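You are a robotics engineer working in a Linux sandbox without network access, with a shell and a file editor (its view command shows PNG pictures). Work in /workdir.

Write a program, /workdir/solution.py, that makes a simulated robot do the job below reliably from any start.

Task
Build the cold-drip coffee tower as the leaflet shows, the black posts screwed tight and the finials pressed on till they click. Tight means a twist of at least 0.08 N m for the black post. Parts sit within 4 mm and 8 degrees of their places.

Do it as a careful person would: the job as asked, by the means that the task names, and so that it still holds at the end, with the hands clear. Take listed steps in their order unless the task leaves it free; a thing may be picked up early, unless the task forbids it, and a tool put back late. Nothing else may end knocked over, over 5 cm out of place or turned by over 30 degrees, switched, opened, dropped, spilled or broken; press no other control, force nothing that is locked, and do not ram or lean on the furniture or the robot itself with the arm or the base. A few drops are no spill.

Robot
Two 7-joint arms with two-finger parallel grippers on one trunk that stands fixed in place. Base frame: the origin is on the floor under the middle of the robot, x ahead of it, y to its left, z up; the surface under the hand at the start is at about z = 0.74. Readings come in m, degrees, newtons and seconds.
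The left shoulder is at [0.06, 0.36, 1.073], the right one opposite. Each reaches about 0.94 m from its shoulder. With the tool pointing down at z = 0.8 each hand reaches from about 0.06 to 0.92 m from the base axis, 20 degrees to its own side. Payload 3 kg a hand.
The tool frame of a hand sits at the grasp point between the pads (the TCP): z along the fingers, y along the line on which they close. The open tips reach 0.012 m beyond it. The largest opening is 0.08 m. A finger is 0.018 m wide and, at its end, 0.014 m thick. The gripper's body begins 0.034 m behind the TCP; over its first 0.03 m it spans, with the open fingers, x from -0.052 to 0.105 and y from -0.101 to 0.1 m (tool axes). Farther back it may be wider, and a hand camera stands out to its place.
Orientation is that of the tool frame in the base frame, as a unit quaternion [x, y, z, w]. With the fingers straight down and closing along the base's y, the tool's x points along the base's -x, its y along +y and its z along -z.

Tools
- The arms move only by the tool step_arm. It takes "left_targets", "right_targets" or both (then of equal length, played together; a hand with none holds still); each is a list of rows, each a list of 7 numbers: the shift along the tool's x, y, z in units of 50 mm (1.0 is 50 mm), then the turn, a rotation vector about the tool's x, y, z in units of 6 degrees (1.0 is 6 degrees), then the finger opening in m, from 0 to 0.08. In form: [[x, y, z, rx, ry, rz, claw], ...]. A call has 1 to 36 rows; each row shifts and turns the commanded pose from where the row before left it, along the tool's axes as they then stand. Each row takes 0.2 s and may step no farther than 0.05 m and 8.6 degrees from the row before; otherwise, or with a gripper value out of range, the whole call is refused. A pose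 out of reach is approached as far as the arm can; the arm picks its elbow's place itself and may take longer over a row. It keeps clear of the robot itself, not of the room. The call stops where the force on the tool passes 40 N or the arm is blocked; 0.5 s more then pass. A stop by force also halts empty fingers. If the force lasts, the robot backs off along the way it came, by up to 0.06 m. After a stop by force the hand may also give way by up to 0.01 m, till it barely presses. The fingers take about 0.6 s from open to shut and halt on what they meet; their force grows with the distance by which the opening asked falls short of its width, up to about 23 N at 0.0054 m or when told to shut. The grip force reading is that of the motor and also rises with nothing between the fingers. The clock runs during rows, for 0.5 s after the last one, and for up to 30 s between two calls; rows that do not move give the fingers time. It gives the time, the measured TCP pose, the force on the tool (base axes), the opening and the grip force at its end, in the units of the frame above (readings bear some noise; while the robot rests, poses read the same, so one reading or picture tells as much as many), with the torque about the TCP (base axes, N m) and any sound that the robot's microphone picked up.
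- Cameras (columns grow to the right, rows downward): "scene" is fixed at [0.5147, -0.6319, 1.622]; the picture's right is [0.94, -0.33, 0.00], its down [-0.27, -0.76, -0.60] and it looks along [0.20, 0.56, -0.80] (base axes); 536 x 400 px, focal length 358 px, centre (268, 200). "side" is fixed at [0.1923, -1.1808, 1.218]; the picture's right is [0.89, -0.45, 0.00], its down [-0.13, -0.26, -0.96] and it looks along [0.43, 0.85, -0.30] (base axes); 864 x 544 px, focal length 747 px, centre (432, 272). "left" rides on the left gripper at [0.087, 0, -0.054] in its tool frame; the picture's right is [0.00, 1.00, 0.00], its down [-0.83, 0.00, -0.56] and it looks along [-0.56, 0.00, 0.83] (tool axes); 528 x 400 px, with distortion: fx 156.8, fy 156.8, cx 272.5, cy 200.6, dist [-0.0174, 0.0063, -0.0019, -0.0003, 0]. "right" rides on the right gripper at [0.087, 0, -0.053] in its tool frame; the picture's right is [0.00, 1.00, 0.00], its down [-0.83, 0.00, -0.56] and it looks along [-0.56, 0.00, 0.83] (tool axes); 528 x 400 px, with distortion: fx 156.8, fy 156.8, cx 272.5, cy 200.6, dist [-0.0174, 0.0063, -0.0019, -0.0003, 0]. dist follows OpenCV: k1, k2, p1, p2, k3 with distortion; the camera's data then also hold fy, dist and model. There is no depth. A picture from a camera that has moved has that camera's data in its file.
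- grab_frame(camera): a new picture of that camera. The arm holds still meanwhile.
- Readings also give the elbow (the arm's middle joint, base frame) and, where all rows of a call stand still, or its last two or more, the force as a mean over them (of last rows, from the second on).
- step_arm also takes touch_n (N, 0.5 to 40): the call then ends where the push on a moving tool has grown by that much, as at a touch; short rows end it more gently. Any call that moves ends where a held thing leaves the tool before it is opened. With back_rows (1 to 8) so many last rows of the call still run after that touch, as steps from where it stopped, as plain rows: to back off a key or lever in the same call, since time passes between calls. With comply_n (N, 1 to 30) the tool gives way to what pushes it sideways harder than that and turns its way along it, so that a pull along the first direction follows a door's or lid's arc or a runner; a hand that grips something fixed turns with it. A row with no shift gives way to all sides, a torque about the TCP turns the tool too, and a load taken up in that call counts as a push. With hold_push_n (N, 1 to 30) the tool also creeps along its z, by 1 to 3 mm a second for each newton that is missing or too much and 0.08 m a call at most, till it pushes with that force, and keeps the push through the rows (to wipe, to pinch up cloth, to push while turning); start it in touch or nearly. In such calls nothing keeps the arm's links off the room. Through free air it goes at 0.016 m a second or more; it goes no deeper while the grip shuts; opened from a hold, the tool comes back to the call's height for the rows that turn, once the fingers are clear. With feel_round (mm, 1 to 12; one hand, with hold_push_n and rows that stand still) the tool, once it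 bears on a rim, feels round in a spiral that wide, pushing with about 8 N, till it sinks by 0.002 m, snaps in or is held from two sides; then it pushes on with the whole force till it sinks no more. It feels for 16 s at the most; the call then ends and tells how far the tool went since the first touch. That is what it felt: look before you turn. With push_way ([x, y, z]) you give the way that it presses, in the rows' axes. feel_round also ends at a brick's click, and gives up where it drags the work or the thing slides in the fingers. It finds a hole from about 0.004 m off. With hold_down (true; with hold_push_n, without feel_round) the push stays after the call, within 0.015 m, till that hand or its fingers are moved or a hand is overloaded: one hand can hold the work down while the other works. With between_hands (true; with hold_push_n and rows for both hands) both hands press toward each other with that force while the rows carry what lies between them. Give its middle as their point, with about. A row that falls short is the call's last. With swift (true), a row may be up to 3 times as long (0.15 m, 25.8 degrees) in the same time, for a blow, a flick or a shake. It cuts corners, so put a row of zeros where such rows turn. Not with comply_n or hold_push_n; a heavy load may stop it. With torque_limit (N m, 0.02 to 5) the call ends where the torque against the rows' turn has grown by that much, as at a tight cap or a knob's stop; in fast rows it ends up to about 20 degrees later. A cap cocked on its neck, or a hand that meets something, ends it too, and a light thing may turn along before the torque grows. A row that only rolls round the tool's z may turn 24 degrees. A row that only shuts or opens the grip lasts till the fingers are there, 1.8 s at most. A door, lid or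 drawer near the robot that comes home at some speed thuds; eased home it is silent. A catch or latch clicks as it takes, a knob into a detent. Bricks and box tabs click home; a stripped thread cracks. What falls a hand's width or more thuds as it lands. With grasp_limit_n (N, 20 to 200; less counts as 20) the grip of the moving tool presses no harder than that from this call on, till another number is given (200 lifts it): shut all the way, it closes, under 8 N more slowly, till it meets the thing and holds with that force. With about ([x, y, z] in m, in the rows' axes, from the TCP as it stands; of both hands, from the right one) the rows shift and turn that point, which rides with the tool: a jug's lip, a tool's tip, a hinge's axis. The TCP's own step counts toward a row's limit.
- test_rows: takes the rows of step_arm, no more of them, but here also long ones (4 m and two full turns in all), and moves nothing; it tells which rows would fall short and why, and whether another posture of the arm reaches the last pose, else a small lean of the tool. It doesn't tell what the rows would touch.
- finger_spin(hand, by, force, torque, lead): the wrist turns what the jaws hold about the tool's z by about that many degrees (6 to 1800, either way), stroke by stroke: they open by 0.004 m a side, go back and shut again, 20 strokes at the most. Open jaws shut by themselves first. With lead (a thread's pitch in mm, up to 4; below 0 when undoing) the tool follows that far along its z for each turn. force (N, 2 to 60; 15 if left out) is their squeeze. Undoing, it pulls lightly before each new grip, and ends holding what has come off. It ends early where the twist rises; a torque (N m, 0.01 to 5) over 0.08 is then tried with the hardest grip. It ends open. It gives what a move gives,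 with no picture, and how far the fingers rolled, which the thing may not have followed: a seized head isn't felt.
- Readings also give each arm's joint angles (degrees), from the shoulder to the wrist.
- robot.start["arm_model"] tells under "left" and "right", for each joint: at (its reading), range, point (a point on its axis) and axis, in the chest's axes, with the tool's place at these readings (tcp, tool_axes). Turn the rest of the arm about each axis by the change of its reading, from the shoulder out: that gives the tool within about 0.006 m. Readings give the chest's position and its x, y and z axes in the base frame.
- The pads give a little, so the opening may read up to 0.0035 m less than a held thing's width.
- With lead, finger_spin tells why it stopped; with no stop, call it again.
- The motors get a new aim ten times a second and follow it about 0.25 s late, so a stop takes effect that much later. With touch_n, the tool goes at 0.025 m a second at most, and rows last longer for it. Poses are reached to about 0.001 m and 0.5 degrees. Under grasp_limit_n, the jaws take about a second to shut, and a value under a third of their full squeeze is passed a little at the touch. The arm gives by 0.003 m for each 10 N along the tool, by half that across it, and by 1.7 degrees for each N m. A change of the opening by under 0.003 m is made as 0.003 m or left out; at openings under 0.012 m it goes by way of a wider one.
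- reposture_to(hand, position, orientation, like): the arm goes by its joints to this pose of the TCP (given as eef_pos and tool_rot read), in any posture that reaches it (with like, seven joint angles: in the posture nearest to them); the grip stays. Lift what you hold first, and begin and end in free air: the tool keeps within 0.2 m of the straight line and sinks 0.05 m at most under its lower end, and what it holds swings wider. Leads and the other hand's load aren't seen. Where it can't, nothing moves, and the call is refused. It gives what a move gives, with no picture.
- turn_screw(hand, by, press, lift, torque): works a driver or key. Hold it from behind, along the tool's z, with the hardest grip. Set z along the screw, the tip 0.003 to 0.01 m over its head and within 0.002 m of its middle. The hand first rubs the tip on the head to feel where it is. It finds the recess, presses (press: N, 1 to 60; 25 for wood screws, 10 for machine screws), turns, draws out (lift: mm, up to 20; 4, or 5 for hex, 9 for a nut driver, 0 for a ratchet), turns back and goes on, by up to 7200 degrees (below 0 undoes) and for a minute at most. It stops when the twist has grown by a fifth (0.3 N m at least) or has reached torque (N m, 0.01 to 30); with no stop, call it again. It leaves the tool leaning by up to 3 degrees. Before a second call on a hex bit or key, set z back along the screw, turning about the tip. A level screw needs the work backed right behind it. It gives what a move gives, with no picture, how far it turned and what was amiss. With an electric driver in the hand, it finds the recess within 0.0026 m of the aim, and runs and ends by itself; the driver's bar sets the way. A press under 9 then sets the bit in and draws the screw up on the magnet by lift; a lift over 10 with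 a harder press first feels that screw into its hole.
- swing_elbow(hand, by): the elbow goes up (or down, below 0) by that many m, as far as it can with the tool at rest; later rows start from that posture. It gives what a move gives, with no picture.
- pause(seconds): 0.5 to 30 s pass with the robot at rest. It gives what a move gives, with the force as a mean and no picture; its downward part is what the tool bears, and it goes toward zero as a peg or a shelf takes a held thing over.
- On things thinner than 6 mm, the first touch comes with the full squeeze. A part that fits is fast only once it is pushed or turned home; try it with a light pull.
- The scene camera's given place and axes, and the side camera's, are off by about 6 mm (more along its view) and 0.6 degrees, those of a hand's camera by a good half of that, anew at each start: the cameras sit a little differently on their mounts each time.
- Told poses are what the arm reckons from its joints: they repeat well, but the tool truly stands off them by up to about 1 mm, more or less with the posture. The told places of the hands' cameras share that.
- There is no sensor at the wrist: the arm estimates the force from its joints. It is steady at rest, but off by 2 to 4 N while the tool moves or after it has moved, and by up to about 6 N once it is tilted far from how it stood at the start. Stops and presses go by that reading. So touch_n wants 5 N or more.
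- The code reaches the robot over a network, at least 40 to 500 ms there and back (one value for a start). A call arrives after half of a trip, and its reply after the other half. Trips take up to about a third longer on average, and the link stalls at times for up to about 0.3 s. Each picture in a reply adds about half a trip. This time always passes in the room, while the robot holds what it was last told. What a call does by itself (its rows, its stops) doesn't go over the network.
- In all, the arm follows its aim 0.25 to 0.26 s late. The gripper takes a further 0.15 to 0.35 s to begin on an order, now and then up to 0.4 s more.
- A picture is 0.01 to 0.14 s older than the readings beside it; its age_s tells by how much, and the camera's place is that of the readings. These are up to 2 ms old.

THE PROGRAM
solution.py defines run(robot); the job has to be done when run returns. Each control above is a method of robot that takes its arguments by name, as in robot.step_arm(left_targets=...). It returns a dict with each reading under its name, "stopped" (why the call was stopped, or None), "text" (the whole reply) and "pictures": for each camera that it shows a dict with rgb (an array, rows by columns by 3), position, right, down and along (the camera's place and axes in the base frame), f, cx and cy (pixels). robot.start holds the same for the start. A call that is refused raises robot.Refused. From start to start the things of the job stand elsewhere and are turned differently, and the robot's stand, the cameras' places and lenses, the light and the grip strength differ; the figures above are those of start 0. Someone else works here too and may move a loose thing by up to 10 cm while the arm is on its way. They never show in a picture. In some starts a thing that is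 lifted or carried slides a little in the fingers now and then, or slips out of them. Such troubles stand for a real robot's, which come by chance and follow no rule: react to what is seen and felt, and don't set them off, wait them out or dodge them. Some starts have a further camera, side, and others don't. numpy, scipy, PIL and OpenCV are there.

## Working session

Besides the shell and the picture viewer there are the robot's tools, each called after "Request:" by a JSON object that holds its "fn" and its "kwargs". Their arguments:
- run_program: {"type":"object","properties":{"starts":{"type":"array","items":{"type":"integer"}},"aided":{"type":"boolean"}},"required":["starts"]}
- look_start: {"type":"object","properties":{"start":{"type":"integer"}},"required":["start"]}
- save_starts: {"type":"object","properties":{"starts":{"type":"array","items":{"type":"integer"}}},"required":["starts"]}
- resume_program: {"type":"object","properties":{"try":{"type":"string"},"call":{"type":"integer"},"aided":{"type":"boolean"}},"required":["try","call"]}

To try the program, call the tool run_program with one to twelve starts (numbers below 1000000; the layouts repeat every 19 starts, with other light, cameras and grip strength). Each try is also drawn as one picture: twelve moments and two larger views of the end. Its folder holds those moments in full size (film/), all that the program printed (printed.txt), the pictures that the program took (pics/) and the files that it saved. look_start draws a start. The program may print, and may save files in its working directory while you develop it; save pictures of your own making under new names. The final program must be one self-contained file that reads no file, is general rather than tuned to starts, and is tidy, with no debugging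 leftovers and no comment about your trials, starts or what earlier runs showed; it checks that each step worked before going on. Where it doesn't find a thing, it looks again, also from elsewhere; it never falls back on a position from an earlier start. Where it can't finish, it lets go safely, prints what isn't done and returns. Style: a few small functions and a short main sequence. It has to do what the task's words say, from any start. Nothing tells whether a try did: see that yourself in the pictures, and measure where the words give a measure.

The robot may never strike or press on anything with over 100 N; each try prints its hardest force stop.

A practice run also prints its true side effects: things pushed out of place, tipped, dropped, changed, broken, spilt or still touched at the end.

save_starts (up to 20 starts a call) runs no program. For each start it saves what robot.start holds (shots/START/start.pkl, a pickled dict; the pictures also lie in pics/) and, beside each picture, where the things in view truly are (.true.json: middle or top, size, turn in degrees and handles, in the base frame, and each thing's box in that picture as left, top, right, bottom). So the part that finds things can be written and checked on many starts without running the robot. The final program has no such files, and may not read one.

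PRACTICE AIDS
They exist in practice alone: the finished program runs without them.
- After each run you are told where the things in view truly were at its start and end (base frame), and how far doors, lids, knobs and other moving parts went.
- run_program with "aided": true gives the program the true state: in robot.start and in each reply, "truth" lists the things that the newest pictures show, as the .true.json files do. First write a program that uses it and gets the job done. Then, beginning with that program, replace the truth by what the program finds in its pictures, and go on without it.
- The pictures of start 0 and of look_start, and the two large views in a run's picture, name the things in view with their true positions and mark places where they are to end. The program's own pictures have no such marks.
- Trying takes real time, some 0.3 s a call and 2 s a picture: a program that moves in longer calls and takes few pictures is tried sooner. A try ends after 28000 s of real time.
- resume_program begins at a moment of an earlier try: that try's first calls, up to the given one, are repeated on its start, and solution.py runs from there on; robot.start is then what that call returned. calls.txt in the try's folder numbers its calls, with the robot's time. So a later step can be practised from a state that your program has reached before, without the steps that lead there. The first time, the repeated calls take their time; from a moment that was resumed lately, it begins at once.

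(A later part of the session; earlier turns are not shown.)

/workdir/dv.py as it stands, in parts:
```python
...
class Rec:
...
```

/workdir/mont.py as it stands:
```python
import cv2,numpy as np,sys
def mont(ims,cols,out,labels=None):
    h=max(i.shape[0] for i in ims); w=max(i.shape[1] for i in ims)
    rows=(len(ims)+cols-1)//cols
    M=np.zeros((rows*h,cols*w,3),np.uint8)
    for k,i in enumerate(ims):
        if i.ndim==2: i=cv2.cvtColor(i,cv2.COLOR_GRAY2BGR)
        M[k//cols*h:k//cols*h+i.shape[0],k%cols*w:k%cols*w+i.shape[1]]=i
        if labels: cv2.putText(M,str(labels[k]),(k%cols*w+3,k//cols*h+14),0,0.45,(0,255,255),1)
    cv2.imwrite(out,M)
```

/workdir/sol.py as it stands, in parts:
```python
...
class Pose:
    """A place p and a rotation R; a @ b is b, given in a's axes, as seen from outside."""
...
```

Request:
{"fn": "run_program", "kwargs": {"starts": [176,177,178,179,180,181,182,183,184,185,186,187], "aided": true}}

```text
start 176: the program ran to its end; ended at 995 s after 363 calls; force stops 0; side effects: none; picture: runs/019_start176/film.png
truly, at the start (base frame, m): tower base middle [0.681, -0.071, 0.756], turned -91.0 degrees; three-armed shelf middle [0.467, 0.165, 0.745], turned 75.0 degrees; three-armed shelf middle [0.751, 0.11, 0.745], turned -95.0 degrees; brass post middle [0.635, 0.232, 0.805], turned -63.0 degrees; brass post middle [0.688, 0.259, 0.805], turned -63.0 degrees; brass post middle [0.742, 0.287, 0.805], turned -63.0 degrees; small carafe middle [0.788, -0.246, 0.784], turned 6.0 degrees; grounds cup middle [0.484, -0.499, 0.77], turned -88.0 degrees; ceramic filter middle [0.502, -0.013, 0.765], turned -50.0 degrees; sprinkler plate middle [0.543, -0.201, 0.747], turned 86.0 degrees; water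 flask middle [0.713, -0.614, 0.788], turned -175.0 degrees; flask lid middle [0.894, -0.419, 0.748], turned -16.0 degrees; drip needle middle [0.675, -0.355, 0.813], turned -106.0 degrees; black post middle [0.611, 0.278, 0.816], turned -63.0 degrees; brass finial middle [0.442, -0.206, 0.75], turned -102.0 degrees; black post middle [0.664, 0.306, 0.816], turned -63.0 degrees
truly, at the end (base frame, m): tower base middle [0.656, -0.048, 0.756], turned -87.0 degrees; three-armed shelf middle [0.648, -0.063, 0.965], turned 154.0 degrees; three-armed shelf middle [0.672, -0.046, 0.869], turned -87.0 degrees; brass post middle [0.72, -0.044, 0.927], turned -119.0 degrees; brass post middle [0.621, 0.005, 0.927], turned -121.0 degrees; brass post middle [0.628, -0.106, 0.927], turned -180.0 degrees; small carafe middle [0.656, -0.047, 0.804], turned 9.0 degrees; grounds cup middle [0.656, -0.047, 0.89], turned -45.0 degrees; ceramic filter middle [0.656, -0.047, 0.888], turned -57.0 degrees; sprinkler plate middle [0.656, -0.047, 0.922], turned 90.0 degrees; water flask middle [0.656, -0.048, 1.004], turned -131.0 degrees; flask lid middle [0.655, -0.048, 1.054], turned 147.0 degrees; drip needle middle [0.655, -0.049, 1.017], turned -82.0 degrees; black post middle [0.72, -0.044, 0.824], turned -89.0 degrees; brass finial middle [0.621, 0.005, 0.981], turned -88.0 degrees; black post middle [0.621, 0.005, 0.824], turned -90.0 degrees

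start 177: the program ran to its end; ended at 900 s after 278 calls; force stops 0; side effects: dt base on the floor; dt low0 on the floor; dt low1 on the floor; picture: runs/019_start177/film.png
truly, at the start (base frame, m): tower base middle [0.786, -0.08, 0.756], turned -92.0 degrees; three-armed shelf middle [0.638, 0.122, 0.745], turned 89.0 degrees; three-armed shelf middle [0.824, 0.108, 0.745], turned -101.0 degrees; brass post middle [0.634, 0.234, 0.805], turned -76.0 degrees; brass post middle [0.692, 0.248, 0.805], turned -76.0 degrees; brass post middle [0.75, 0.262, 0.805], turned -76.0 degrees; small carafe middle [0.889, -0.294, 0.784], turned -150.0 degrees; grounds cup middle [0.568, -0.416, 0.77], turned -67.0 degrees; ceramic filter middle [0.644, -0.22, 0.765], turned 0.0 degrees; sprinkler plate middle [0.582, -0.086, 0.747], turned 49.0 degrees; water flask middle [0.808, -0.421, 0.788], turned 5.0 degrees; flask lid middle [0.694, -0.576, 0.748], turned 57.0 degrees; drip needle middle [0.652, -0.34, 0.813], turned -80.0 degrees; black post middle [0.621, 0.284, 0.816], turned -76.0 degrees; brass finial middle [0.695, -0.214, 0.75], turned 138.0 degrees; black post middle [0.679, 0.299, 0.816], turned -76.0 degrees
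truly, at the end (base frame, m): tower base middle [0.333, 0.009, 0.064], turned -118.0 degrees; three-armed shelf middle [0.637, 0.126, 0.745], turned 91.0 degrees; three-armed shelf middle [0.824, 0.108, 0.745], turned -101.0 degrees; brass post middle [0.633, 0.234, 0.805], turned -76.0 degrees; brass post middle [0.691, 0.248, 0.805], turned -76.0 degrees; brass post middle [0.75, 0.262, 0.805], turned -76.0 degrees; small carafe middle [0.889, -0.294, 0.784], turned -150.0 degrees; grounds cup middle [0.568, -0.416, 0.77], turned -67.0 degrees; ceramic filter middle [0.644, -0.22, 0.765], turned 0.0 degrees; sprinkler plate middle [0.561, -0.265, 0.747], turned 18.0 degrees; water flask middle [0.808, -0.421, 0.788], turned 5.0 degrees; flask lid middle [0.694, -0.576, 0.748], turned 57.0 degrees; drip needle middle [0.652, -0.34, 0.813], turned -80.0 degrees; black post middle [0.262, 0.066, 0.044], turned -83.0 degrees; brass finial middle [0.695, -0.214, 0.75], turned 138.0 degrees; black post middle [0.369, 0.092, 0.044], turned -84.0 degrees

start 178: the program ran to its end; ended at 1856 s after 672 calls; force stops 1, the hardest at 40 N; side effects: none; picture: runs/019_start178/film.png
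truly, at the start (base frame, m): tower base middle [0.689, -0.051, 0.756], turned -89.0 degrees; three-armed shelf middle [0.506, 0.157, 0.745], turned -78.0 degrees; three-armed shelf middle [0.662, 0.196, 0.745], turned -96.0 degrees; brass post middle [0.664, 0.315, 0.805], turned -66.0 degrees; brass post middle [0.719, 0.34, 0.805], turned -66.0 degrees; brass post middle [0.774, 0.364, 0.805], turned -66.0 degrees; small carafe middle [0.675, -0.211, 0.784], turned -160.0 degrees; grounds cup middle [0.514, -0.484, 0.77], turned 128.0 degrees; ceramic filter middle [0.475, -0.035, 0.765], turned 149.0 degrees; sprinkler plate middle [0.877, -0.332, 0.747], turned 103.0 degrees; water flask middle [0.746, -0.502, 0.788], turned 61.0 degrees; flask lid middle [0.507, -0.175, 0.748], turned 91.0 degrees; drip needle middle [0.659, -0.313, 0.813], turned -94.0 degrees; black post middle [0.643, 0.363, 0.816], turned -66.0 degrees; brass finial middle [0.6, -0.31, 0.75], turned -23.0 degrees; black post middle [0.698, 0.387, 0.816], turned -66.0 degrees
truly, at the end (base frame, m): tower base middle [0.674, -0.031, 0.756], turned -86.0 degrees; three-armed shelf middle [0.667, -0.045, 0.965], turned 154.0 degrees; three-armed shelf middle [0.667, -0.045, 0.869], turned 154.0 degrees; brass post middle [0.637, 0.022, 0.927], turned -91.0 degrees; brass post middle [0.738, -0.026, 0.927], turned -71.0 degrees; brass post middle [0.646, -0.088, 0.927], turned -172.0 degrees; small carafe middle [0.674, -0.03, 0.804], turned 155.0 degrees; grounds cup middle [0.674, -0.03, 0.89], turned 172.0 degrees; ceramic filter middle [0.673, -0.031, 0.888], turned 132.0 degrees; sprinkler plate middle [0.673, -0.03, 0.922], turned -62.0 degrees; water flask middle [0.674, -0.03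, 1.004], turned 96.0 degrees; flask lid middle [0.674, -0.03, 1.054], turned 99.0 degrees; drip needle middle [0.673, -0.03, 1.017], turned -70.0 degrees; black post middle [0.737, -0.026, 0.824], turned -82.0 degrees; brass finial middle [0.646, -0.088, 0.981], turned -139.0 degrees; black post middle [0.637, 0.022, 0.824], turned -82.0 degrees

start 179: the program ran to its end; ended at 1068 s after 355 calls; force stops 0; side effects: none; picture: runs/019_start179/film.png
truly, at the start (base frame, m): tower base middle [0.68, -0.049, 0.756], turned -86.0 degrees; three-armed shelf middle [0.57, 0.176, 0.745], turned -84.0 degrees; three-armed shelf middle [0.757, 0.165, 0.745], turned -100.0 degrees; brass post middle [0.705, 0.331, 0.805], turned -107.0 degrees; brass post middle [0.763, 0.314, 0.805], turned -107.0 degrees; brass post middle [0.82, 0.297, 0.805], turned -107.0 degrees; small carafe middle [0.747, -0.206, 0.784], turned 8.0 degrees; grounds cup middle [0.799, -0.462, 0.77], turned 30.0 degrees; ceramic filter middle [0.675, -0.433, 0.765], turned -119.0 degrees; sprinkler plate middle [0.775, -0.339, 0.747], turned -52.0 degrees; water flask middle [0.587, -0.532, 0.788], turned -72.0 degrees; flask lid middle [0.563, -0.33, 0.748], turned -96.0 degrees; drip needle middle [0.663, -0.207, 0.813], turned -95.0 degrees; black post middle [0.72, 0.381, 0.816], turned -107.0 degrees; brass finial middle [0.542, -0.026, 0.75], turned -138.0 degrees; black post middle [0.778, 0.364, 0.816], turned -107.0 degrees
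truly, at the end (base frame, m): tower base middle [0.678, -0.05, 0.756], turned -87.0 degrees; three-armed shelf middle [0.695, -0.049, 0.869], turned -88.0 degrees; three-armed shelf middle [0.67, -0.064, 0.965], turned 153.0 degrees; brass post middle [0.742, -0.046, 0.927], turned -114.0 degrees; brass post middle [0.644, 0.004, 0.927], turned -114.0 degrees; brass post middle [0.649, -0.106, 0.927], turned 136.0 degrees; small carafe middle [0.679, -0.049, 0.804], turned -29.0 degrees; grounds cup middle [0.679, -0.05, 0.89], turned 62.0 degrees; ceramic filter middle [0.678, -0.049, 0.888], turned -96.0 degrees; sprinkler plate middle [0.678, -0.049, 0.922], turned -30.0 degrees; water flask middle [0.678, -0.05, 1.004], turned -29.0 degrees; flask lid middle [0.677, -0.05, 1.054], turned -73.0 degrees; drip needle middle [0.677, -0.05, 1.017], turned -142.0 degrees; black post middle [0.649, -0.106, 0.824], turned 46.0 degrees; brass finial middle [0.644, 0.004, 0.981], turned -115.0 degrees; black post middle [0.644, 0.004, 0.824], turned -73.0 degrees

start 180: the program ran to its end; ended at 1128 s after 421 calls; force stops 0; side effects: none; picture: runs/019_start180/film.png
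truly, at the start (base frame, m): tower base middle [0.63, -0.099, 0.756], turned -95.0 degrees; three-armed shelf middle [0.483, 0.106, 0.745], turned -123.0 degrees; three-armed shelf middle [0.689, 0.148, 0.745], turned -164.0 degrees; brass post middle [0.585, 0.274, 0.805], turned -70.0 degrees; brass post middle [0.642, 0.294, 0.805], turned -70.0 degrees; brass post middle [0.698, 0.315, 0.805], turned -70.0 degrees; small carafe middle [0.718, -0.262, 0.784], turned -169.0 degrees; grounds cup middle [0.618, -0.485, 0.77], turned 171.0 degrees; ceramic filter middle [0.773, -0.143, 0.765], turned -68.0 degrees; sprinkler plate middle [0.467, -0.066, 0.747], turned 31.0 degrees; water flask middle [0.502, -0.592, 0.788], turned 26.0 degrees; flask lid middle [0.815, -0.359, 0.748], turned 81.0 degrees; drip needle middle [0.523, -0.35, 0.813], turned -103.0 degrees; black post middle [0.567, 0.323, 0.816], turned -70.0 degrees; brass finial middle [0.636, -0.236, 0.75], turned -72.0 degrees; black post middle [0.624, 0.343, 0.816], turned -70.0 degrees
truly, at the end (base frame, m): tower base middle [0.63, -0.099, 0.756], turned -96.0 degrees; three-armed shelf middle [0.646, -0.101, 0.869], turned -96.0 degrees; three-armed shelf middle [0.62, -0.112, 0.965], turned 144.0 degrees; brass post middle [0.604, -0.041, 0.927], turned -116.0 degrees; brass post middle [0.592, -0.151, 0.927], turned -126.0 degrees; brass post middle [0.694, -0.106, 0.927], turned -26.0 degrees; small carafe middle [0.629, -0.099, 0.804], turned 174.0 degrees; grounds cup middle [0.63, -0.1, 0.89], turned -143.0 degrees; sprinkler plate middle [0.629, -0.1, 0.922], turned 35.0 degrees; water flask middle [0.63, -0.099, 1.004], turned 78.0 degrees; flask lid middle [0.63, -0.099,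 1.054], turned 100.0 degrees; drip needle middle [0.63, -0.099, 1.017], turned -108.0 degrees; black post middle [0.604, -0.041, 0.824], turned -96.0 degrees; brass finial middle [0.592, -0.151, 0.981], turned -169.0 degrees; black post middle [0.592, -0.151, 0.824], turned -107.0 degrees; brass finial middle [0.604, -0.041, 0.981], turned -124.0 degrees

start 181: the program ran to its end; ended at 1028 s after 389 calls; force stops 0; side effects: none; picture: runs/019_start181/film.png
truly, at the start (base frame, m): tower base middle [0.75, -0.046, 0.756], turned -85.0 degrees; three-armed shelf middle [0.654, 0.177, 0.745], turned 111.0 degrees; three-armed shelf middle [0.833, 0.164, 0.745], turned -15.0 degrees; brass post middle [0.669, 0.312, 0.805], turned -58.0 degrees; brass post middle [0.72, 0.344, 0.805], turned -58.0 degrees; brass post middle [0.77, 0.377, 0.805], turned -58.0 degrees; small carafe middle [0.589, -0.099, 0.784], turned 112.0 degrees; grounds cup middle [0.906, -0.374, 0.77], turned -132.0 degrees; ceramic filter middle [0.891, -0.033, 0.765], turned 138.0 degrees; sprinkler plate middle [0.859, -0.254, 0.747], turned -120.0 degrees; water flask middle [0.748, -0.546, 0.788], turned 168.0 degrees; flask lid middle [0.644, -0.306, 0.748], turned 180.0 degrees; drip needle middle [0.637, -0.199, 0.813], turned -109.0 degrees; black post middle [0.641, 0.356, 0.816], turned -58.0 degrees; brass finial middle [0.682, -0.43, 0.75], turned 86.0 degrees; black post middle [0.692, 0.388, 0.816], turned -58.0 degrees
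truly, at the end (base frame, m): tower base middle [0.693, 0.012, 0.756], turned -84.0 degrees; three-armed shelf middle [0.686, -0.003, 0.965], turned 156.0 degrees; three-armed shelf middle [0.709, 0.014, 0.869], turned -84.0 degrees; brass post middle [0.757, 0.018, 0.927], turned -112.0 degrees; brass post middle [0.655, 0.064, 0.927], turned -106.0 degrees; brass post middle [0.666, -0.046, 0.927], turned -81.0 degrees; small carafe middle [0.692, 0.012, 0.804], turned 59.0 degrees; grounds cup middle [0.693, 0.012, 0.89], turned 175.0 degrees; ceramic filter middle [0.694, 0.011, 0.888], turned 34.0 degrees; sprinkler plate middle [0.693, 0.012, 0.922], turned 126.0 degrees; water flask middle [0.693, 0.013, 1.004], turned -146.0 degrees; flask lid middle [0.693, 0.012, 1.054], turned -111.0 degrees; drip needle middle [0.693, 0.012, 1.017], turned 17.0 degrees; black post middle [0.756, 0.018, 0.824], turned -81.0 degrees; brass finial middle [0.655, 0.064, 0.981], turned 153.0 degrees; black post middle [0.655, 0.064, 0.824], turned -80.0 degrees

start 182: the program ran to its end; ended at 1187 s after 411 calls; force stops 0; side effects: none; picture: runs/019_start182/film.png
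truly, at the start (base frame, m): tower base middle [0.775, -0.199, 0.756], turned 152.0 degrees; three-armed shelf middle [0.575, 0.075, 0.745], turned -100.0 degrees; three-armed shelf middle [0.787, 0.069, 0.745], turned -124.0 degrees; brass post middle [0.662, 0.205, 0.805], turned -78.0 degrees; brass post middle [0.721, 0.218, 0.805], turned -78.0 degrees; brass post middle [0.78, 0.23, 0.805], turned -78.0 degrees; small carafe middle [0.909, -0.42, 0.784], turned -157.0 degrees; grounds cup middle [0.59, -0.16, 0.77], turned -98.0 degrees; ceramic filter middle [0.618, -0.275, 0.765], turned -97.0 degrees; sprinkler plate middle [0.542, -0.297, 0.747], turned 3.0 degrees; water flask middle [0.888, -0.593, 0.788], turned 122.0 degrees; flask lid middle [0.556, -0.455, 0.748], turned 32.0 degrees; drip needle middle [0.794, -0.398, 0.813], turned -109.0 degrees; black post middle [0.652, 0.256, 0.816], turned -78.0 degrees; brass finial middle [0.616, -0.067, 0.75], turned -98.0 degrees; black post middle [0.71, 0.268, 0.816], turned -78.0 degrees
truly, at the end (base frame, m): tower base middle [0.642, -0.067, 0.756], turned 155.0 degrees; three-armed shelf middle [0.658, -0.066, 0.965], turned -85.0 degrees; three-armed shelf middle [0.635, -0.082, 0.869], turned 155.0 degrees; brass post middle [0.615, -0.126, 0.927], turned 177.0 degrees; brass post middle [0.605, -0.015, 0.927], turned -83.0 degrees; brass post middle [0.706, -0.062, 0.927], turned -84.0 degrees; small carafe middle [0.642, -0.068, 0.804], turned 109.0 degrees; grounds cup middle [0.643, -0.067, 0.89], turned -92.0 degrees; ceramic filter middle [0.643, -0.068, 0.888], turned -82.0 degrees; sprinkler plate middle [0.643, -0.068, 0.922], turned 17.0 degrees; water flask middle [0.642,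 -0.068, 1.004], turned -3.0 degrees; flask lid middle [0.642, -0.067, 1.054], turned 69.0 degrees; drip needle middle [0.642, -0.067, 1.017], turned -84.0 degrees; black post middle [0.605, -0.015, 0.824], turned -93.0 degrees; brass finial middle [0.706, -0.062, 0.981], turned -92.0 degrees; black post middle [0.706, -0.062, 0.824], turned -82.0 degrees

start 183: the program ran to its end; ended at 1083 s after 368 calls; force stops 0; side effects: none; picture: runs/019_start183/film.png
truly, at the start (base frame, m): tower base middle [0.667, 0.052, 0.756], turned -84.0 degrees; three-armed shelf middle [0.457, 0.243, 0.745], turned 70.0 degrees; three-armed shelf middle [0.686, 0.246, 0.745], turned -72.0 degrees; brass post middle [0.49, 0.399, 0.805], turned -73.0 degrees; brass post middle [0.547, 0.416, 0.805], turned -73.0 degrees; brass post middle [0.605, 0.433, 0.805], turned -73.0 degrees; small carafe middle [0.733, -0.116, 0.784], turned -41.0 degrees; grounds cup middle [0.704, -0.242, 0.77], turned -178.0 degrees; ceramic filter middle [0.61, -0.29, 0.765], turned 142.0 degrees; sprinkler plate middle [0.434, -0.15, 0.747], turned 80.0 degrees; water flask middle [0.579, -0.379, 0.788], turned -6.0 degrees; flask lid middle [0.519, -0.136, 0.748], turned 2.0 degrees; drip needle middle [0.602, -0.142, 0.813], turned -87.0 degrees; black post middle [0.475, 0.448, 0.816], turned -73.0 degrees; brass finial middle [0.492, -0.282, 0.75], turned -112.0 degrees; black post middle [0.532, 0.466, 0.816], turned -73.0 degrees
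truly, at the end (base frame, m): tower base middle [0.666, 0.052, 0.756], turned -86.0 degrees; three-armed shelf middle [0.659, 0.038, 0.965], turned 154.0 degrees; three-armed shelf middle [0.683, 0.053, 0.869], turned -86.0 degrees; brass post middle [0.73, 0.057, 0.927], turned -120.0 degrees; brass post middle [0.63, 0.105, 0.927], turned -119.0 degrees; brass post middle [0.639, -0.006, 0.927], turned 108.0 degrees; small carafe middle [0.667, 0.052, 0.804], turned -66.0 degrees; grounds cup middle [0.667, 0.053, 0.89], turned -153.0 degrees; sprinkler plate middle [0.667, 0.053, 0.922], turned 83.0 degrees; water flask middle [0.666, 0.053, 1.004], turned 28.0 degrees; flask lid middle [0.666, 0.052, 1.054], turned 35.0 degrees; drip needle middle [0.666, 0.052, 1.017], turned 26.0 degrees; black post middle [0.73, 0.057, 0.824], turned -79.0 degrees; brass finial middle [0.731, 0.057, 0.981], turned -157.0 degrees; black post middle [0.63, 0.105, 0.824], turned -149.0 degrees; brass finial middle [0.639, -0.006, 0.981], turned -132.0 degrees

start 184: the program ran to its end; ended at 1012 s after 337 calls; force stops 0; side effects: none; picture: runs/019_start184/film.png
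truly, at the start (base frame, m): tower base middle [0.68, 0.002, 0.756], turned -100.0 degrees; three-armed shelf middle [0.442, 0.109, 0.745], turned 74.0 degrees; three-armed shelf middle [0.739, 0.222, 0.745], turned 131.0 degrees; brass post middle [0.516, 0.407, 0.805], turned -108.0 degrees; brass post middle [0.573, 0.388, 0.805], turned -108.0 degrees; brass post middle [0.63, 0.369, 0.805], turned -108.0 degrees; small carafe middle [0.67, -0.17, 0.784], turned -101.0 degrees; grounds cup middle [0.5, -0.412, 0.77], turned -77.0 degrees; ceramic filter middle [0.509, -0.073, 0.765], turned -45.0 degrees; sprinkler plate middle [0.81, -0.315, 0.747], turned -179.0 degrees; water flask middle [0.518, -0.299, 0.788], turned 163.0 degrees; flask lid middle [0.715, -0.36, 0.748], turned 86.0 degrees; drip needle middle [0.519, -0.184, 0.813], turned -71.0 degrees; black post middle [0.533, 0.456, 0.816], turned -108.0 degrees; brass finial middle [0.604, 0.169, 0.75], turned 20.0 degrees; black post middle [0.59, 0.437, 0.816], turned -108.0 degrees
truly, at the end (base frame, m): tower base middle [0.678, 0.002, 0.756], turned -100.0 degrees; three-armed shelf middle [0.668, -0.01, 0.869], turned 140.0 degrees; three-armed shelf middle [0.668, -0.01, 0.965], turned 139.0 degrees; brass post middle [0.657, 0.063, 0.927], turned -119.0 degrees; brass post middle [0.637, -0.046, 0.927], turned -129.0 degrees; brass post middle [0.741, -0.009, 0.927], turned -119.0 degrees; small carafe middle [0.679, 0.002, 0.804], turned -92.0 degrees; grounds cup middle [0.679, 0.003, 0.89], turned 12.0 degrees; ceramic filter middle [0.678, 0.002, 0.888], turned -67.0 degrees; sprinkler plate middle [0.678, 0.003, 0.922], turned -150.0 degrees; water flask middle [0.678, 0.003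, 1.004], turned 143.0 degrees; flask lid middle [0.678, 0.003, 1.054], turned 114.0 degrees; drip needle middle [0.677, 0.002, 1.017], turned -69.0 degrees; black post middle [0.741, -0.009, 0.824], turned 154.0 degrees; brass finial middle [0.657, 0.063, 0.981], turned -11.0 degrees; black post middle [0.637, -0.046, 0.824], turned -89.0 degrees

start 185: the program ran to its end; ended at 1061 s after 356 calls; force stops 0; side effects: none; picture: runs/019_start185/film.png
truly, at the start (base frame, m): tower base middle [0.656, -0.09, 0.756], turned 102.0 degrees; three-armed shelf middle [0.431, 0.003, 0.745], turned -161.0 degrees; three-armed shelf middle [0.639, 0.116, 0.745], turned -14.0 degrees; brass post middle [0.621, 0.304, 0.805], turned -102.0 degrees; brass post middle [0.68, 0.291, 0.805], turned -102.0 degrees; brass post middle [0.738, 0.279, 0.805], turned -102.0 degrees; small carafe middle [0.433, -0.329, 0.784], turned -7.0 degrees; grounds cup middle [0.716, -0.278, 0.77], turned -76.0 degrees; ceramic filter middle [0.663, -0.484, 0.765], turned 178.0 degrees; sprinkler plate middle [0.435, -0.178, 0.747], turned 75.0 degrees; water flask middle [0.771, -0.484, 0.788], turned 65.0 degrees; flask lid middle [0.548, -0.459, 0.748], turned 163.0 degrees; drip needle middle [0.597, -0.366, 0.813], turned -87.0 degrees; black post middle [0.632, 0.355, 0.816], turned -102.0 degrees; brass finial middle [0.538, -0.289, 0.75], turned 52.0 degrees; black post middle [0.691, 0.342, 0.816], turned -102.0 degrees
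truly, at the end (base frame, m): tower base middle [0.639, -0.083, 0.756], turned 89.0 degrees; three-armed shelf middle [0.648, -0.096, 0.869], turned -151.0 degrees; three-armed shelf middle [0.648, -0.096, 0.965], turned -151.0 degrees; brass post middle [0.673, -0.028, 0.927], turned -124.0 degrees; brass post middle [0.576, -0.082, 0.927], turned -113.0 degrees; brass post middle [0.671, -0.138, 0.927], turned -163.0 degrees; small carafe middle [0.64, -0.083, 0.804], turned 52.0 degrees; grounds cup middle [0.64, -0.082, 0.89], turned -48.0 degrees; ceramic filter middle [0.64, -0.082, 0.888], turned -143.0 degrees; sprinkler plate middle [0.64, -0.083, 0.922], turned 74.0 degrees; water flask middle [0.639, -0.081, 1.004], turned 94.0 degrees; flask lid middle [0.639, -0.081, 1.054], turned 162.0 degrees; drip needle middle [0.639, -0.082, 1.017], turned -58.0 degrees; black post middle [0.671, -0.139, 0.824], turned 111.0 degrees; brass finial middle [0.576, -0.082, 0.981], turned 101.0 degrees; black post middle [0.575, -0.082, 0.824], turned -61.0 degrees

start 186: the program ran to its end; ended at 1045 s after 253 calls; force stops 0; side effects: none; picture: runs/019_start186/film.png
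truly, at the start (base frame, m): tower base middle [0.602, -0.107, 0.756], turned 3.0 degrees; three-armed shelf middle [0.525, 0.095, 0.745], turned 35.0 degrees; three-armed shelf middle [0.722, 0.098, 0.745], turned 136.0 degrees; brass post middle [0.626, 0.277, 0.805], turned -78.0 degrees; brass post middle [0.684, 0.289, 0.805], turned -78.0 degrees; brass post middle [0.743, 0.301, 0.805], turned -78.0 degrees; small carafe middle [0.712, -0.374, 0.784], turned -116.0 degrees; grounds cup middle [0.525, -0.436, 0.77], turned 123.0 degrees; ceramic filter middle [0.436, -0.381, 0.765], turned 142.0 degrees; sprinkler plate middle [0.784, -0.17, 0.747], turned 21.0 degrees; water flask middle [0.65, -0.554, 0.788], turned 114.0 degrees; flask lid middle [0.453, -0.152, 0.748], turned -19.0 degrees; drip needle middle [0.561, -0.307, 0.813], turned -52.0 degrees; black post middle [0.615, 0.328, 0.816], turned -78.0 degrees; brass finial middle [0.474, -0.215, 0.75], turned 98.0 degrees; black post middle [0.674, 0.34, 0.816], turned -78.0 degrees
truly, at the end (base frame, m): tower base middle [0.601, -0.106, 0.756], turned 2.0 degrees; three-armed shelf middle [0.601, -0.09, 0.869], turned 2.0 degrees; three-armed shelf middle [0.722, 0.098, 0.745], turned 136.0 degrees; brass post middle [0.626, 0.277, 0.805], turned -78.0 degrees; brass post middle [0.684, 0.289, 0.805], turned -78.0 degrees; brass post middle [0.743, 0.301, 0.805], turned -78.0 degrees; small carafe middle [0.601, -0.106, 0.804], turned -144.0 degrees; grounds cup middle [1.08, -0.601, 0.769], turned 145.0 degrees; ceramic filter middle [0.436, -0.381, 0.765], turned 142.0 degrees; sprinkler plate middle [0.784, -0.17, 0.747], turned 21.0 degrees; water flask middle [0.65, -0.554, 0.788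], turned 114.0 degrees; flask lid middle [0.453, -0.152, 0.748], turned -19.0 degrees; drip needle middle [0.562, -0.305, 0.813], turned -51.0 degrees; black post middle [0.599, -0.042, 0.824], turned -94.0 degrees; brass finial middle [0.474, -0.215, 0.75], turned 98.0 degrees; black post middle [0.546, -0.14, 0.824], turned -107.0 degrees

start 187: the program ran to its end; ended at 952 s after 348 calls; force stops 0; side effects: none; picture: runs/019_start187/film.png
truly, at the start (base frame, m): tower base middle [0.692, -0.029, 0.756], turned -86.0 degrees; three-armed shelf middle [0.539, 0.267, 0.745], turned -85.0 degrees; three-armed shelf middle [0.732, 0.147, 0.745], turned 171.0 degrees; brass post middle [0.695, 0.317, 0.805], turned -107.0 degrees; brass post middle [0.753, 0.3, 0.805], turned -107.0 degrees; brass post middle [0.81, 0.282, 0.805], turned -107.0 degrees; small carafe middle [0.647, -0.18, 0.784], turned -92.0 degrees; grounds cup middle [0.712, -0.374, 0.77], turned -5.0 degrees; ceramic filter middle [0.853, -0.15, 0.765], turned -136.0 degrees; sprinkler plate middle [0.51, -0.444, 0.747], turned 66.0 degrees; water flask middle [0.53, -0.143, 0.788], turned -120.0 degrees; flask lid middle [0.717, -0.488, 0.748], turned 74.0 degrees; drip needle middle [0.68, -0.28, 0.813], turned -84.0 degrees; black post middle [0.711, 0.367, 0.816], turned -107.0 degrees; brass finial middle [0.535, 0.026, 0.75], turned -46.0 degrees; black post middle [0.768, 0.349, 0.816], turned -107.0 degrees
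truly, at the end (base frame, m): tower base middle [0.69, -0.028, 0.756], turned -85.0 degrees; three-armed shelf middle [0.683, -0.042, 0.869], turned 155.0 degrees; three-armed shelf middle [0.684, -0.042, 0.965], turned 155.0 degrees; brass post middle [0.754, -0.022, 0.927], turned -113.0 degrees; brass post middle [0.654, 0.025, 0.927], turned -113.0 degrees; brass post middle [0.663, -0.086, 0.927], turned 146.0 degrees; small carafe middle [0.691, -0.028, 0.804], turned -147.0 degrees; grounds cup middle [0.691, -0.027, 0.89], turned 49.0 degrees; ceramic filter middle [0.69, -0.026, 0.888], turned 29.0 degrees; sprinkler plate middle [0.69, -0.027, 0.922], turned 100.0 degrees; water flask middle [0.69, -0.028, 1.004], turned -115.0 degrees; flask lid middle [0.691, -0.027, 1.054], turned 110.0 degrees; drip needle middle [0.69, -0.028, 1.017], turned -69.0 degrees; black post middle [0.662, -0.086, 0.824], turned 47.0 degrees; brass finial middle [0.754, -0.022, 0.981], turned -41.0 degrees; black post middle [0.654, 0.025, 0.824], turned -72.0 degrees
```

```bash
cd /workdir; python sm.py 019 | sed 's/| !! peak MB [0-9]*//; s/Trying again: the//g' | cut -c1-1100; echo; grep -v '^      ' runs/019_start177/log.txt | cut -c1-250 | sed -n 12,62p
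```

```text
019_start176 19 | held shelf p36 s0.74 mv[-0.6 -1.5 0.2][-0.3 -0.2 -2.1] e[-0.5 -1.4 0.5] | take sprinkler p43 s0.49 mv[0.4 0.4 0. ] e[-0.7 -0.4 0. ] | tower base p59 s0.53 mv[0. -0.2 0. ] e[-0.6 -0.5 -0. ] | check needle p77 s0.43 mv[-0.3 -0.2 0. ] e[0.7 0.1 0. ] 
019_start177 19 | !!  black post has slipped in the fingers. | found black post p36 s0.39 mv[-57.5 -96.6 -10. ][-175.3  0.2  -2.3] eNone | found black post p38 s0.39 mv[5.6 6.1 -1.1][2.5 -6.7 -0.1] eNone | found black post p43 s0.46 mv[ 0.2 -136.4  0.6][-176.5  0.   3.7] eNone | found black post p45 s0.39 mv[3.5 -5.5 -4.6][7.2 -3.9 -0.1] eNone | found black post p50 s0.37 mv[59.5 -114.7 -13.9][176.1 -0.5 -21. ] eNone | found black post p52 s0.42 mv[94.5 115.8 -4.7][-151.1  -0.7  -1.8] eNone | found black post p57 s0.40 mv[4. 7. 8.4][-1.3 4.4 0. ] eNone | found black post p59 s0.41 mv[-1.2 -0.2 0.6] eNone | found black post p64 s0.32 mv[20.4 -85.7 11.1][-80.1 63.  78.5] eNone | found black post p66 s0.30 mv[-16.4 -7.3 14.6][18.1 2.5 1.2] eNone | found black post p71 s0.33 mv[111.6 -1.6 -18.7][88.5 -14.5 -5. ] e[-20.6 13.6 -52.6] | held black post p75 s0.20 mv[0.3 0.2 -1.3] e[-1.4 5.9 -0.7] | tower base p75 s0.11 mv[-7.  6.6 0. ][0. 0. 1.7] eNone | !!  base is not where it was. | found base p77 s0.14 mv[12. 117.3  0. ][0.  0. 48.4] eNone | !!  base is not to be seen. | found base p79 s
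019_start178 19 | !!  black post has slipped in the fingers. | !!  black post has slipped in the fingers. | !!  black post has slipped in the fingers. | down black post 0.5 | held black post p52 s0.87 mv[-3.9 -6.8 -0.1][-0.4 2.9 -0. ] eNone | down black post 9.2 | !!  black post has to be looked at anew. | !!  black post has not come between the fingers. | !!  black post has not come between the fingers. | !!  black post has not come between the fingers. | !!  black post has not come between the fingers. | !!  black post has not come between the fingers. | !!  black post has not come between the fingers. | down black post 1.2 | take black post p97 s0.54 mv[-0.5 -1.8 0. ] eNone | held black post p98 s0.86 mv[-3.1 -8.8 0.8][0.1 3.7 -0. ] eNone | down black post -1.0 | take shelf p106 s0.06 mv[-2.6 10.5 0. ] eNone | !!  shelf is not where it was. | down cup 11.4 | !!  brass post has slipped in the fingers. | check needle p159 s0.53 mv[1.3 0.8 0.3] e[0.9 0.8 0.3] 
019_start179 19 | take filter p38 s0.49 mv[-0.2 0.3 0. ] e[0.2 0.5 0. ] | held needle p73 s0.68 mv[0.4 0. -0.3] e[2.5 2.8 -0. ] 
019_start180 19 | !!  cup has slipped in the fingers. | !!  lid has slipped in the fingers. | !!  needle has slipped in the fingers. | found needle p87 s0.59 mv[-0.4 -0.5 0.8] e[-2.1 -1.4 2.7] | take needle p88 s0.40 mv[11.5 1.8 0. ] e[9.5 0.4 1. ] | !!  needle has not come between the fingers. 
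019_start181 19 | !!  brass post has slipped in the fingers. 
019_start182 19 | take finial p67 s0.11 mv[16.1 8.6 0. ] eNone | !!  finial is not where it was. 
019_start183 19 | SURVEY sprinkler [3.3 4. ] | down cup 10.8 | !!  brass post has slipped in the fingers. | down brass post 11.0 
019_start184 19 | down cup 11.9 
019_start185 19 | take filter p41 s0.45 mv[1. -1.6 0. ] e[1.1 -0.6 0. ] | take sprinkler p43 s0.54 mv[0.2 -1.  0. ] e[0.3 0.6 0. ] | tower base p69 s0.53 mv[-0.4 0.5 0. ] e[0.5 1.1 0. ] | check needle p75 s0.48 mv[0.6 0.3 0.1] e[1.6 0.8 0.1] 
019_start186 19 | !!  cup has slipped in the fingers. | found cup p46 s0.32 mv[1.8 0.1 -2.6] eNone | found cup p57 s0.29 mv[-34.4 29.1 46.3][31.4 86.5 -31.2] eNone | found cup p65 s0.30 mv[45.1 -13.2 13.7][-89.8  0.8 -2. ] eNone | found cup p67 s0.24 mv[-28. -15.9 32.3][-99.7 44.4 -98.2] eNone | found cup p72 s0.27 mv[-33.3 -33.8 -0.8][96.1 2.2 -2.6] eNone | found cup p77 s0.21 mv[-33.9 51.5 11.6][-172.3  -0.3  -5.5] eNone | found cup p82 s0.23 mv[-62.8 -17.9 -2.2][-178.2  0.  -9.5] eNone | !! Stopped: the cup is not to be found. Not done: cup, filter, sprinkler, brass post, brass p 
019_start187 19 

#62 147s slid base f [ 5.2 -2.5  0.2] open 5.8 height 0.0
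#68 157s found base pic 24 sup 0.81 moved [26.2 25.1  0. ] [ 0.   0.  32.6] err [-0.1  0.3  0. ] tilt 0 yaw 0.1
===== #68 157s plan black post cost 0.25 left take [621.1 284.3 852. ] yaw -20 pitch 0 put [740.3   5.4 860. ] yaw -30 pitch 0
#71 170s take black post pic 25 sup 0.86 moved [0.6 0.  0. ] [0. 0. 0.] err [0.6 0.3 0. ] tilt 0
#77 182s held black post pic 26 sup 0.97 moved [-0.2 -0.2  0.2] [-0.3  0.1 -0. ] err [-0.3  0.3  0. ] tilt 1
#77 182s tower base pic 26 sup 0.81 moved [1.1 0.  0. ] [ 0.   0.  -0.2] err [1.  0.3 0. ] tilt 0 yaw -0.1
   #79 186s step_arm T {}
#79 186s down black post f [-1.1  1.7 -0.2] open 15.2 height 4.1
   #80 248s finger_spin  {'fingers rolled': 1100.0, 'strokes': 7}
   #81 284s finger_spin the twist at the wrist rose to the torque asked for {'fingers rolled': 327.0, 'strokes': 4}
#85 287s tower base pic 27 sup 0.70 moved [0.1 0.  0. ] [0. 0. 0.] err [0.1 0.3 0. ] tilt 0 yaw -0.0
#85 287s check black post pic 27 sup 0.64 moved [0.1 0.  0.1] [ 0.  0. -0.] err [0.6 0.3 0.1] tilt 0
===== #85 287s plan black post cost 0.31 left take [679.7 298.2 852. ] yaw -20 pitch 0 put [630.7   5.4 860. ] yaw -30 pitch 0
#88 298s take black post pic 28 sup 0.84 moved [0.5 0.7 0. ] [0. 0. 0.] err [1.2 0.9 0. ] tilt 0
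#94 311s held black post pic 29 sup 0.84 moved [0.5 0.1 0.1] [-0.2 -0.1  0. ] err [ 0.9  0.6 -0.1] tilt 0
#94 311s tower base pic 29 sup 0.90 moved [ 0.6 -0.3  0. ] [0.  0.  0.4] err [0.7 0.1 0. ] tilt 0 yaw 0.3
   #96 315s step_arm T {}
#96 315s down black post f [-2.4  1.9  1.4] open 15.2 height 4.4
   #97 377s finger_spin  {'fingers rolled': 1120.0, 'strokes': 7}
   #98 412s finger_spin the twist at the wrist rose to the torque asked for {'fingers rolled': 312.0, 'strokes': 4}
#102 416s tower base pic 30 sup 0.88 moved [-1.8  1.6  0. ] [ 0.   0.  -0.6] err [ 0.9 -0.3  0. ] tilt 0 yaw -0.3
#102 416s check black post pic 30 sup 0.93 moved [0.1 0.1 0.1] [0. 0. 0.] err [0.7 0.1 0.1] tilt 0
===== #102 416s plan black post cost 0.36 left take [738.1 312.3 852. ] yaw 70 pitch 0 put [684.5 -89.3 860. ] yaw -90 pitch 0
#105 427s take black post pic 31 sup 0.83 moved [-0.5  1.1  0. ] [0. 0. 0.] 
Trying again: the black post has slipped in the fingers.
   #115 454s step_arm  {'heard': 'thud'}
   #116 455s step_arm  {'heard': 'thud'}
#122 465s guess black post pic 34 sup 0.49 moved [0. 0. 0.] [0. 0. 0.] lean 89
#126 484s found black post pic 36 sup 0.39 moved [-57.5 -96.6 -10. ] [-175.3    0.2   -2.3] lean 92
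#126 484s guess black post pic 36 sup 0.49 moved [0. 0. 0.] [0. 0. 0.] lean 91
#130 494s found black post pic 38 sup 0.39 moved [ 5.6  6.1 -1.1] [ 2.5 -6.7 -0.1] lean 85
#136 508s guess black post pic 41 sup 0.47 moved [0. 0. 0.] [0. 0. 0.] lean 88
#140 526s found black post pic 43 sup 0.46 moved [   0.2 -136.4    0.6] [-176.5    0.     3.7] lean 89
#140 526s guess black post pic 43 sup 0.46 moved [0. 0. 0.] [0. 0. 0.] lean 92
#144 537s found black post pic 45 sup 0.39 moved [ 3.5 -5.5 -4.6] [ 7.2 -3.9 -0.1] lean 88
#151 556s guess black post pic 48 sup 0.45 moved [0. 0. 0.] [0. 0. 0.] lean 91
#155 572s found black post pic 50 sup 0.37 moved [  59.5 -114.7  -13.9] [176.1  -0.5 -21. ] lean 76
#155 572s guess black post pic 50 sup 0.44 moved [0. 0. 0.] [0. 0. 0.] lean 92
#160 590s found black post pic 52 sup 0.42 moved [ 94.5 115.8  -4.7] [-151.1   -0.7   -1.8] lean 90
#166 603s guess black post pic 55 sup 0.49 moved [0. 0. 0.] [0. 0. 0.] lean 86
#170 624s found black post pic 57 sup 0.40 moved [4.  7.  8.4] [-1.3  4.4  0. ] lean 91
#170 624s guess black post pic 57 sup 0.46 moved [0. 0. 0.] [0. 0. 0.] lean 91
#174 634s found black post pic 59 sup 0.41 moved [-1.2 -0.2  0.6] [-0.2 -0.1 -0. ] lean 90
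#180 648s guess black post pic 62 sup 0.48 moved [0. 0. 0.] [0. 0. 0.] 
#184 666s found black post pic 64 sup 0.32 moved [ 20.4 -85.7  11.1] [-80.1  63.   78.5] lean 91
#184 666s guess black post pic 64 sup 0.46 moved [0. 0. 0.] [0. 0. 0.] lean 93
#188 677s found black post pic 66 sup 0.30 moved [-16.4  -7.3  14.6] [18.1  2.5  1.2] lean 95
#195 697s guess black post pic 69 sup 0.47 moved [0. 0. 0.] [0. 0. 0.] lean 96
#201 723s found black post pic 71 sup 0.33 moved [111.6  -1.6 -18.7] [ 88.5 -14.5  -5. ] miderr [-20.6  13.6 -52.6] lean 78 true 0
#201 723s guess black post pic 71 sup 0.45 moved [0. 0. 0.] [0. 0. 0.] err [-10.4  11.3  -8.1] tilt 0
#205 734s found black post pic 73 sup 0.89 moved [ 10.7 -11.2   8. ] [-0.2 -0.4 -0. ] err [ 0.3  0.1 -0.1] tilt 0
```

View /workdir/runs/019_start177/film.png

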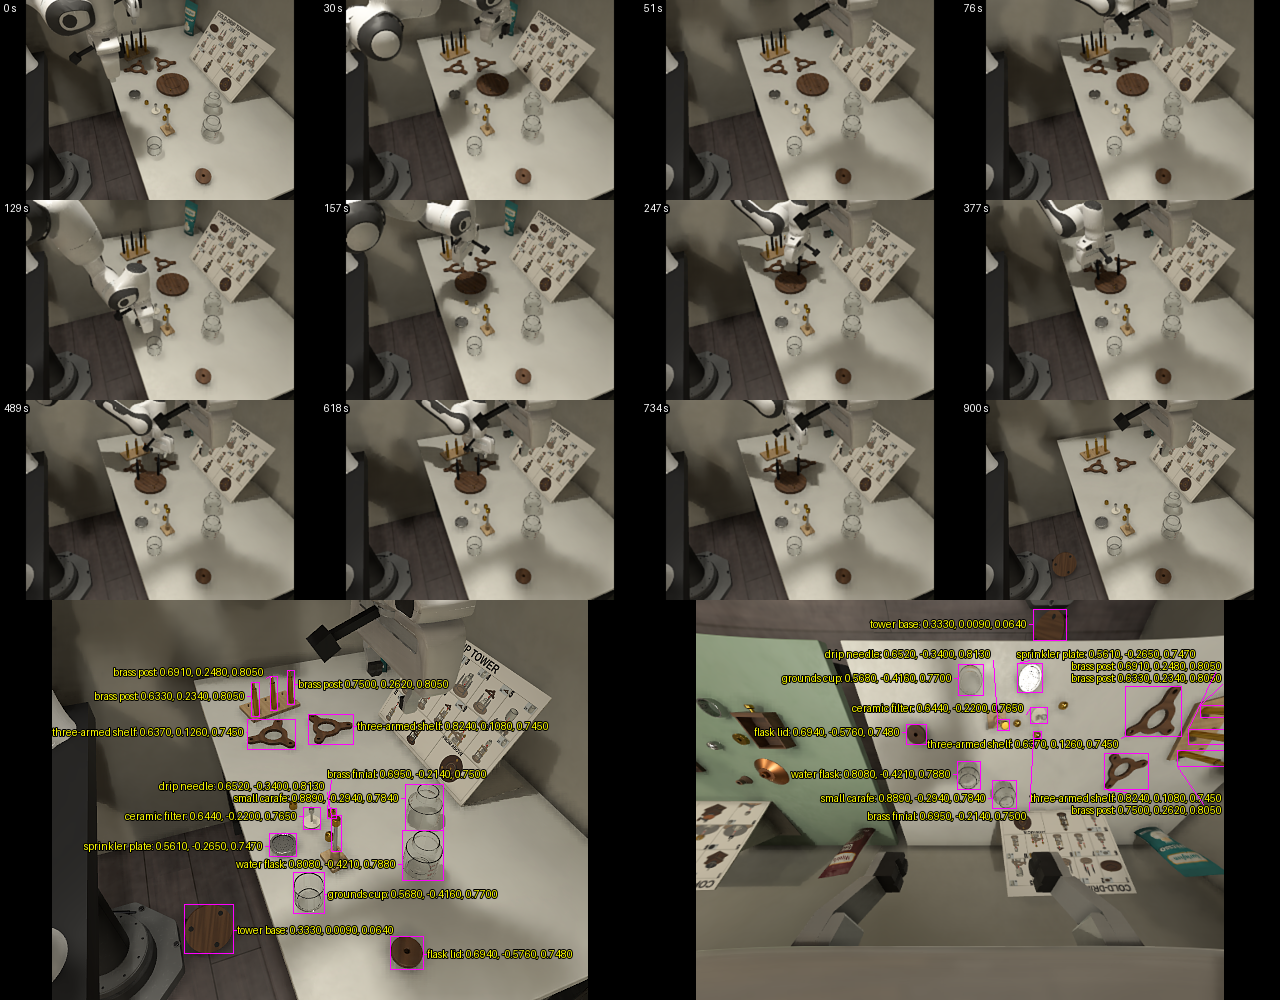

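```bash
cd /workdir && cat > t54.py <<'E'
from dv import *
import sys
np.set_printoptions(precision=0,suppress=True,linewidth=200)
R=Rec(sys.argv[1]); a,b=int(sys.argv[2]),int(sys.argv[3]); side=3 if len(sys.argv)>4 and sys.argv[4]=='l' else 4
for r in R.R['arms']:
    if a<=r[0]<=b:
        x=r[side]; P=Pose(x[:3],Rotation.from_quat(x[3:7]).as_matrix()); print(r[0],'%.1f'%r[1],r[2][:6],x[:3]*1e3,'yaw %.0f pitch %.0f'%(P.yaw,180-P.lean),'F',x[17:20],'op %.1f'%(x[23]*1e3),'gf %.0f'%x[24],*(('elbow',x[7:10]*1e3,'j',x[10:17]) if len(sys.argv)>5 else ()))
E
python t54.py 019_start177 104 118 l; grep -E '^   #1(0[5-9]|1[0-9]) ' runs/019_start177/log.txt | cut -c1-200; grep survey runs/019_start177/log.txt | cut -c1-50; sed -n '/^10[6-9]\|^11[0-7]/p' runs/019_start177/calls.txt | cut -c1-150; ls runs/019_start177/film
```

```text
104 426.6 step_a [739. 311. 916.] yaw 70 pitch 0 F [-1. -0. -1.] op 80.0 gf 0
106 428.6 step_a [737. 314. 899.] yaw 70 pitch 0 F [ 1. -1.  1.] op 33.2 gf 0
107 431.5 step_a [737. 314. 852.] yaw 70 pitch 0 F [0. 1. 1.] op 33.2 gf 0
108 432.8 step_a [737. 314. 852.] yaw 70 pitch 0 F [0. 1. 1.] op 15.2 gf 26
109 435.4 step_a [737. 314. 882.] yaw 70 pitch 0 F [-0. -1. -1.] op 16.0 gf 0
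110 441.8 step_a [ 684. -102.  883.] yaw -90 pitch 0 F [ 0.  0. -1.] op 7.6 gf 26
111 442.7 step_a [ 684. -102.  883.] yaw -90 pitch 0 F [ 0.  0. -1.] op 7.6 gf 26
112 444.9 step_a [ 685. -101.  912.] yaw -90 pitch 0 F [-0.  0. -3.] op 7.6 gf 26
113 448.0 step_a [525.  78. 906.] yaw -30 pitch 0 F [ 1. -1. -2.] op 7.6 gf 26
114 452.5 step_a [525.  78. 836.] yaw -30 pitch 0 F [-0. -1. -1.] op 7.6 gf 26
115 453.7 step_a [525.  78. 836.] yaw -30 pitch 0 F [-0. -0. -1.] op 26.6 gf 0
116 454.8 step_a [524.  79. 870.] yaw -30 pitch 0 F [ 0. -1. -2.] op 26.6 gf 0
117 457.6 step_a [525.  78. 960.] yaw 19 pitch 0 F [ 0. -0. -2.] op 80.0 gf 0
   #115 454s step_arm  {'heard': 'thud'}
   #116 455s step_arm  {'heard': 'thud'}
#42 79s survey  [ 492. -720.  520.] [(array([ 0.5,
106 428.6 s step_arm
107 431.5 s step_arm
108 432.8 s step_arm
109 435.4 s step_arm
110 441.8 s step_arm
111 442.7 s step_arm
112 444.9 s step_arm
113 448.0 s step_arm
114 452.5 s step_arm
115 453.7 s step_arm
116 454.8 s step_arm
117 457.6 s step_arm
00_0s.png
01_30s.png
02_51s.png
03_76s.png
04_129s.png
05_157s.png
06_247s.png
07_377s.png
08_489s.png
09_618s.png
10_734s.png
11_900s.png
```

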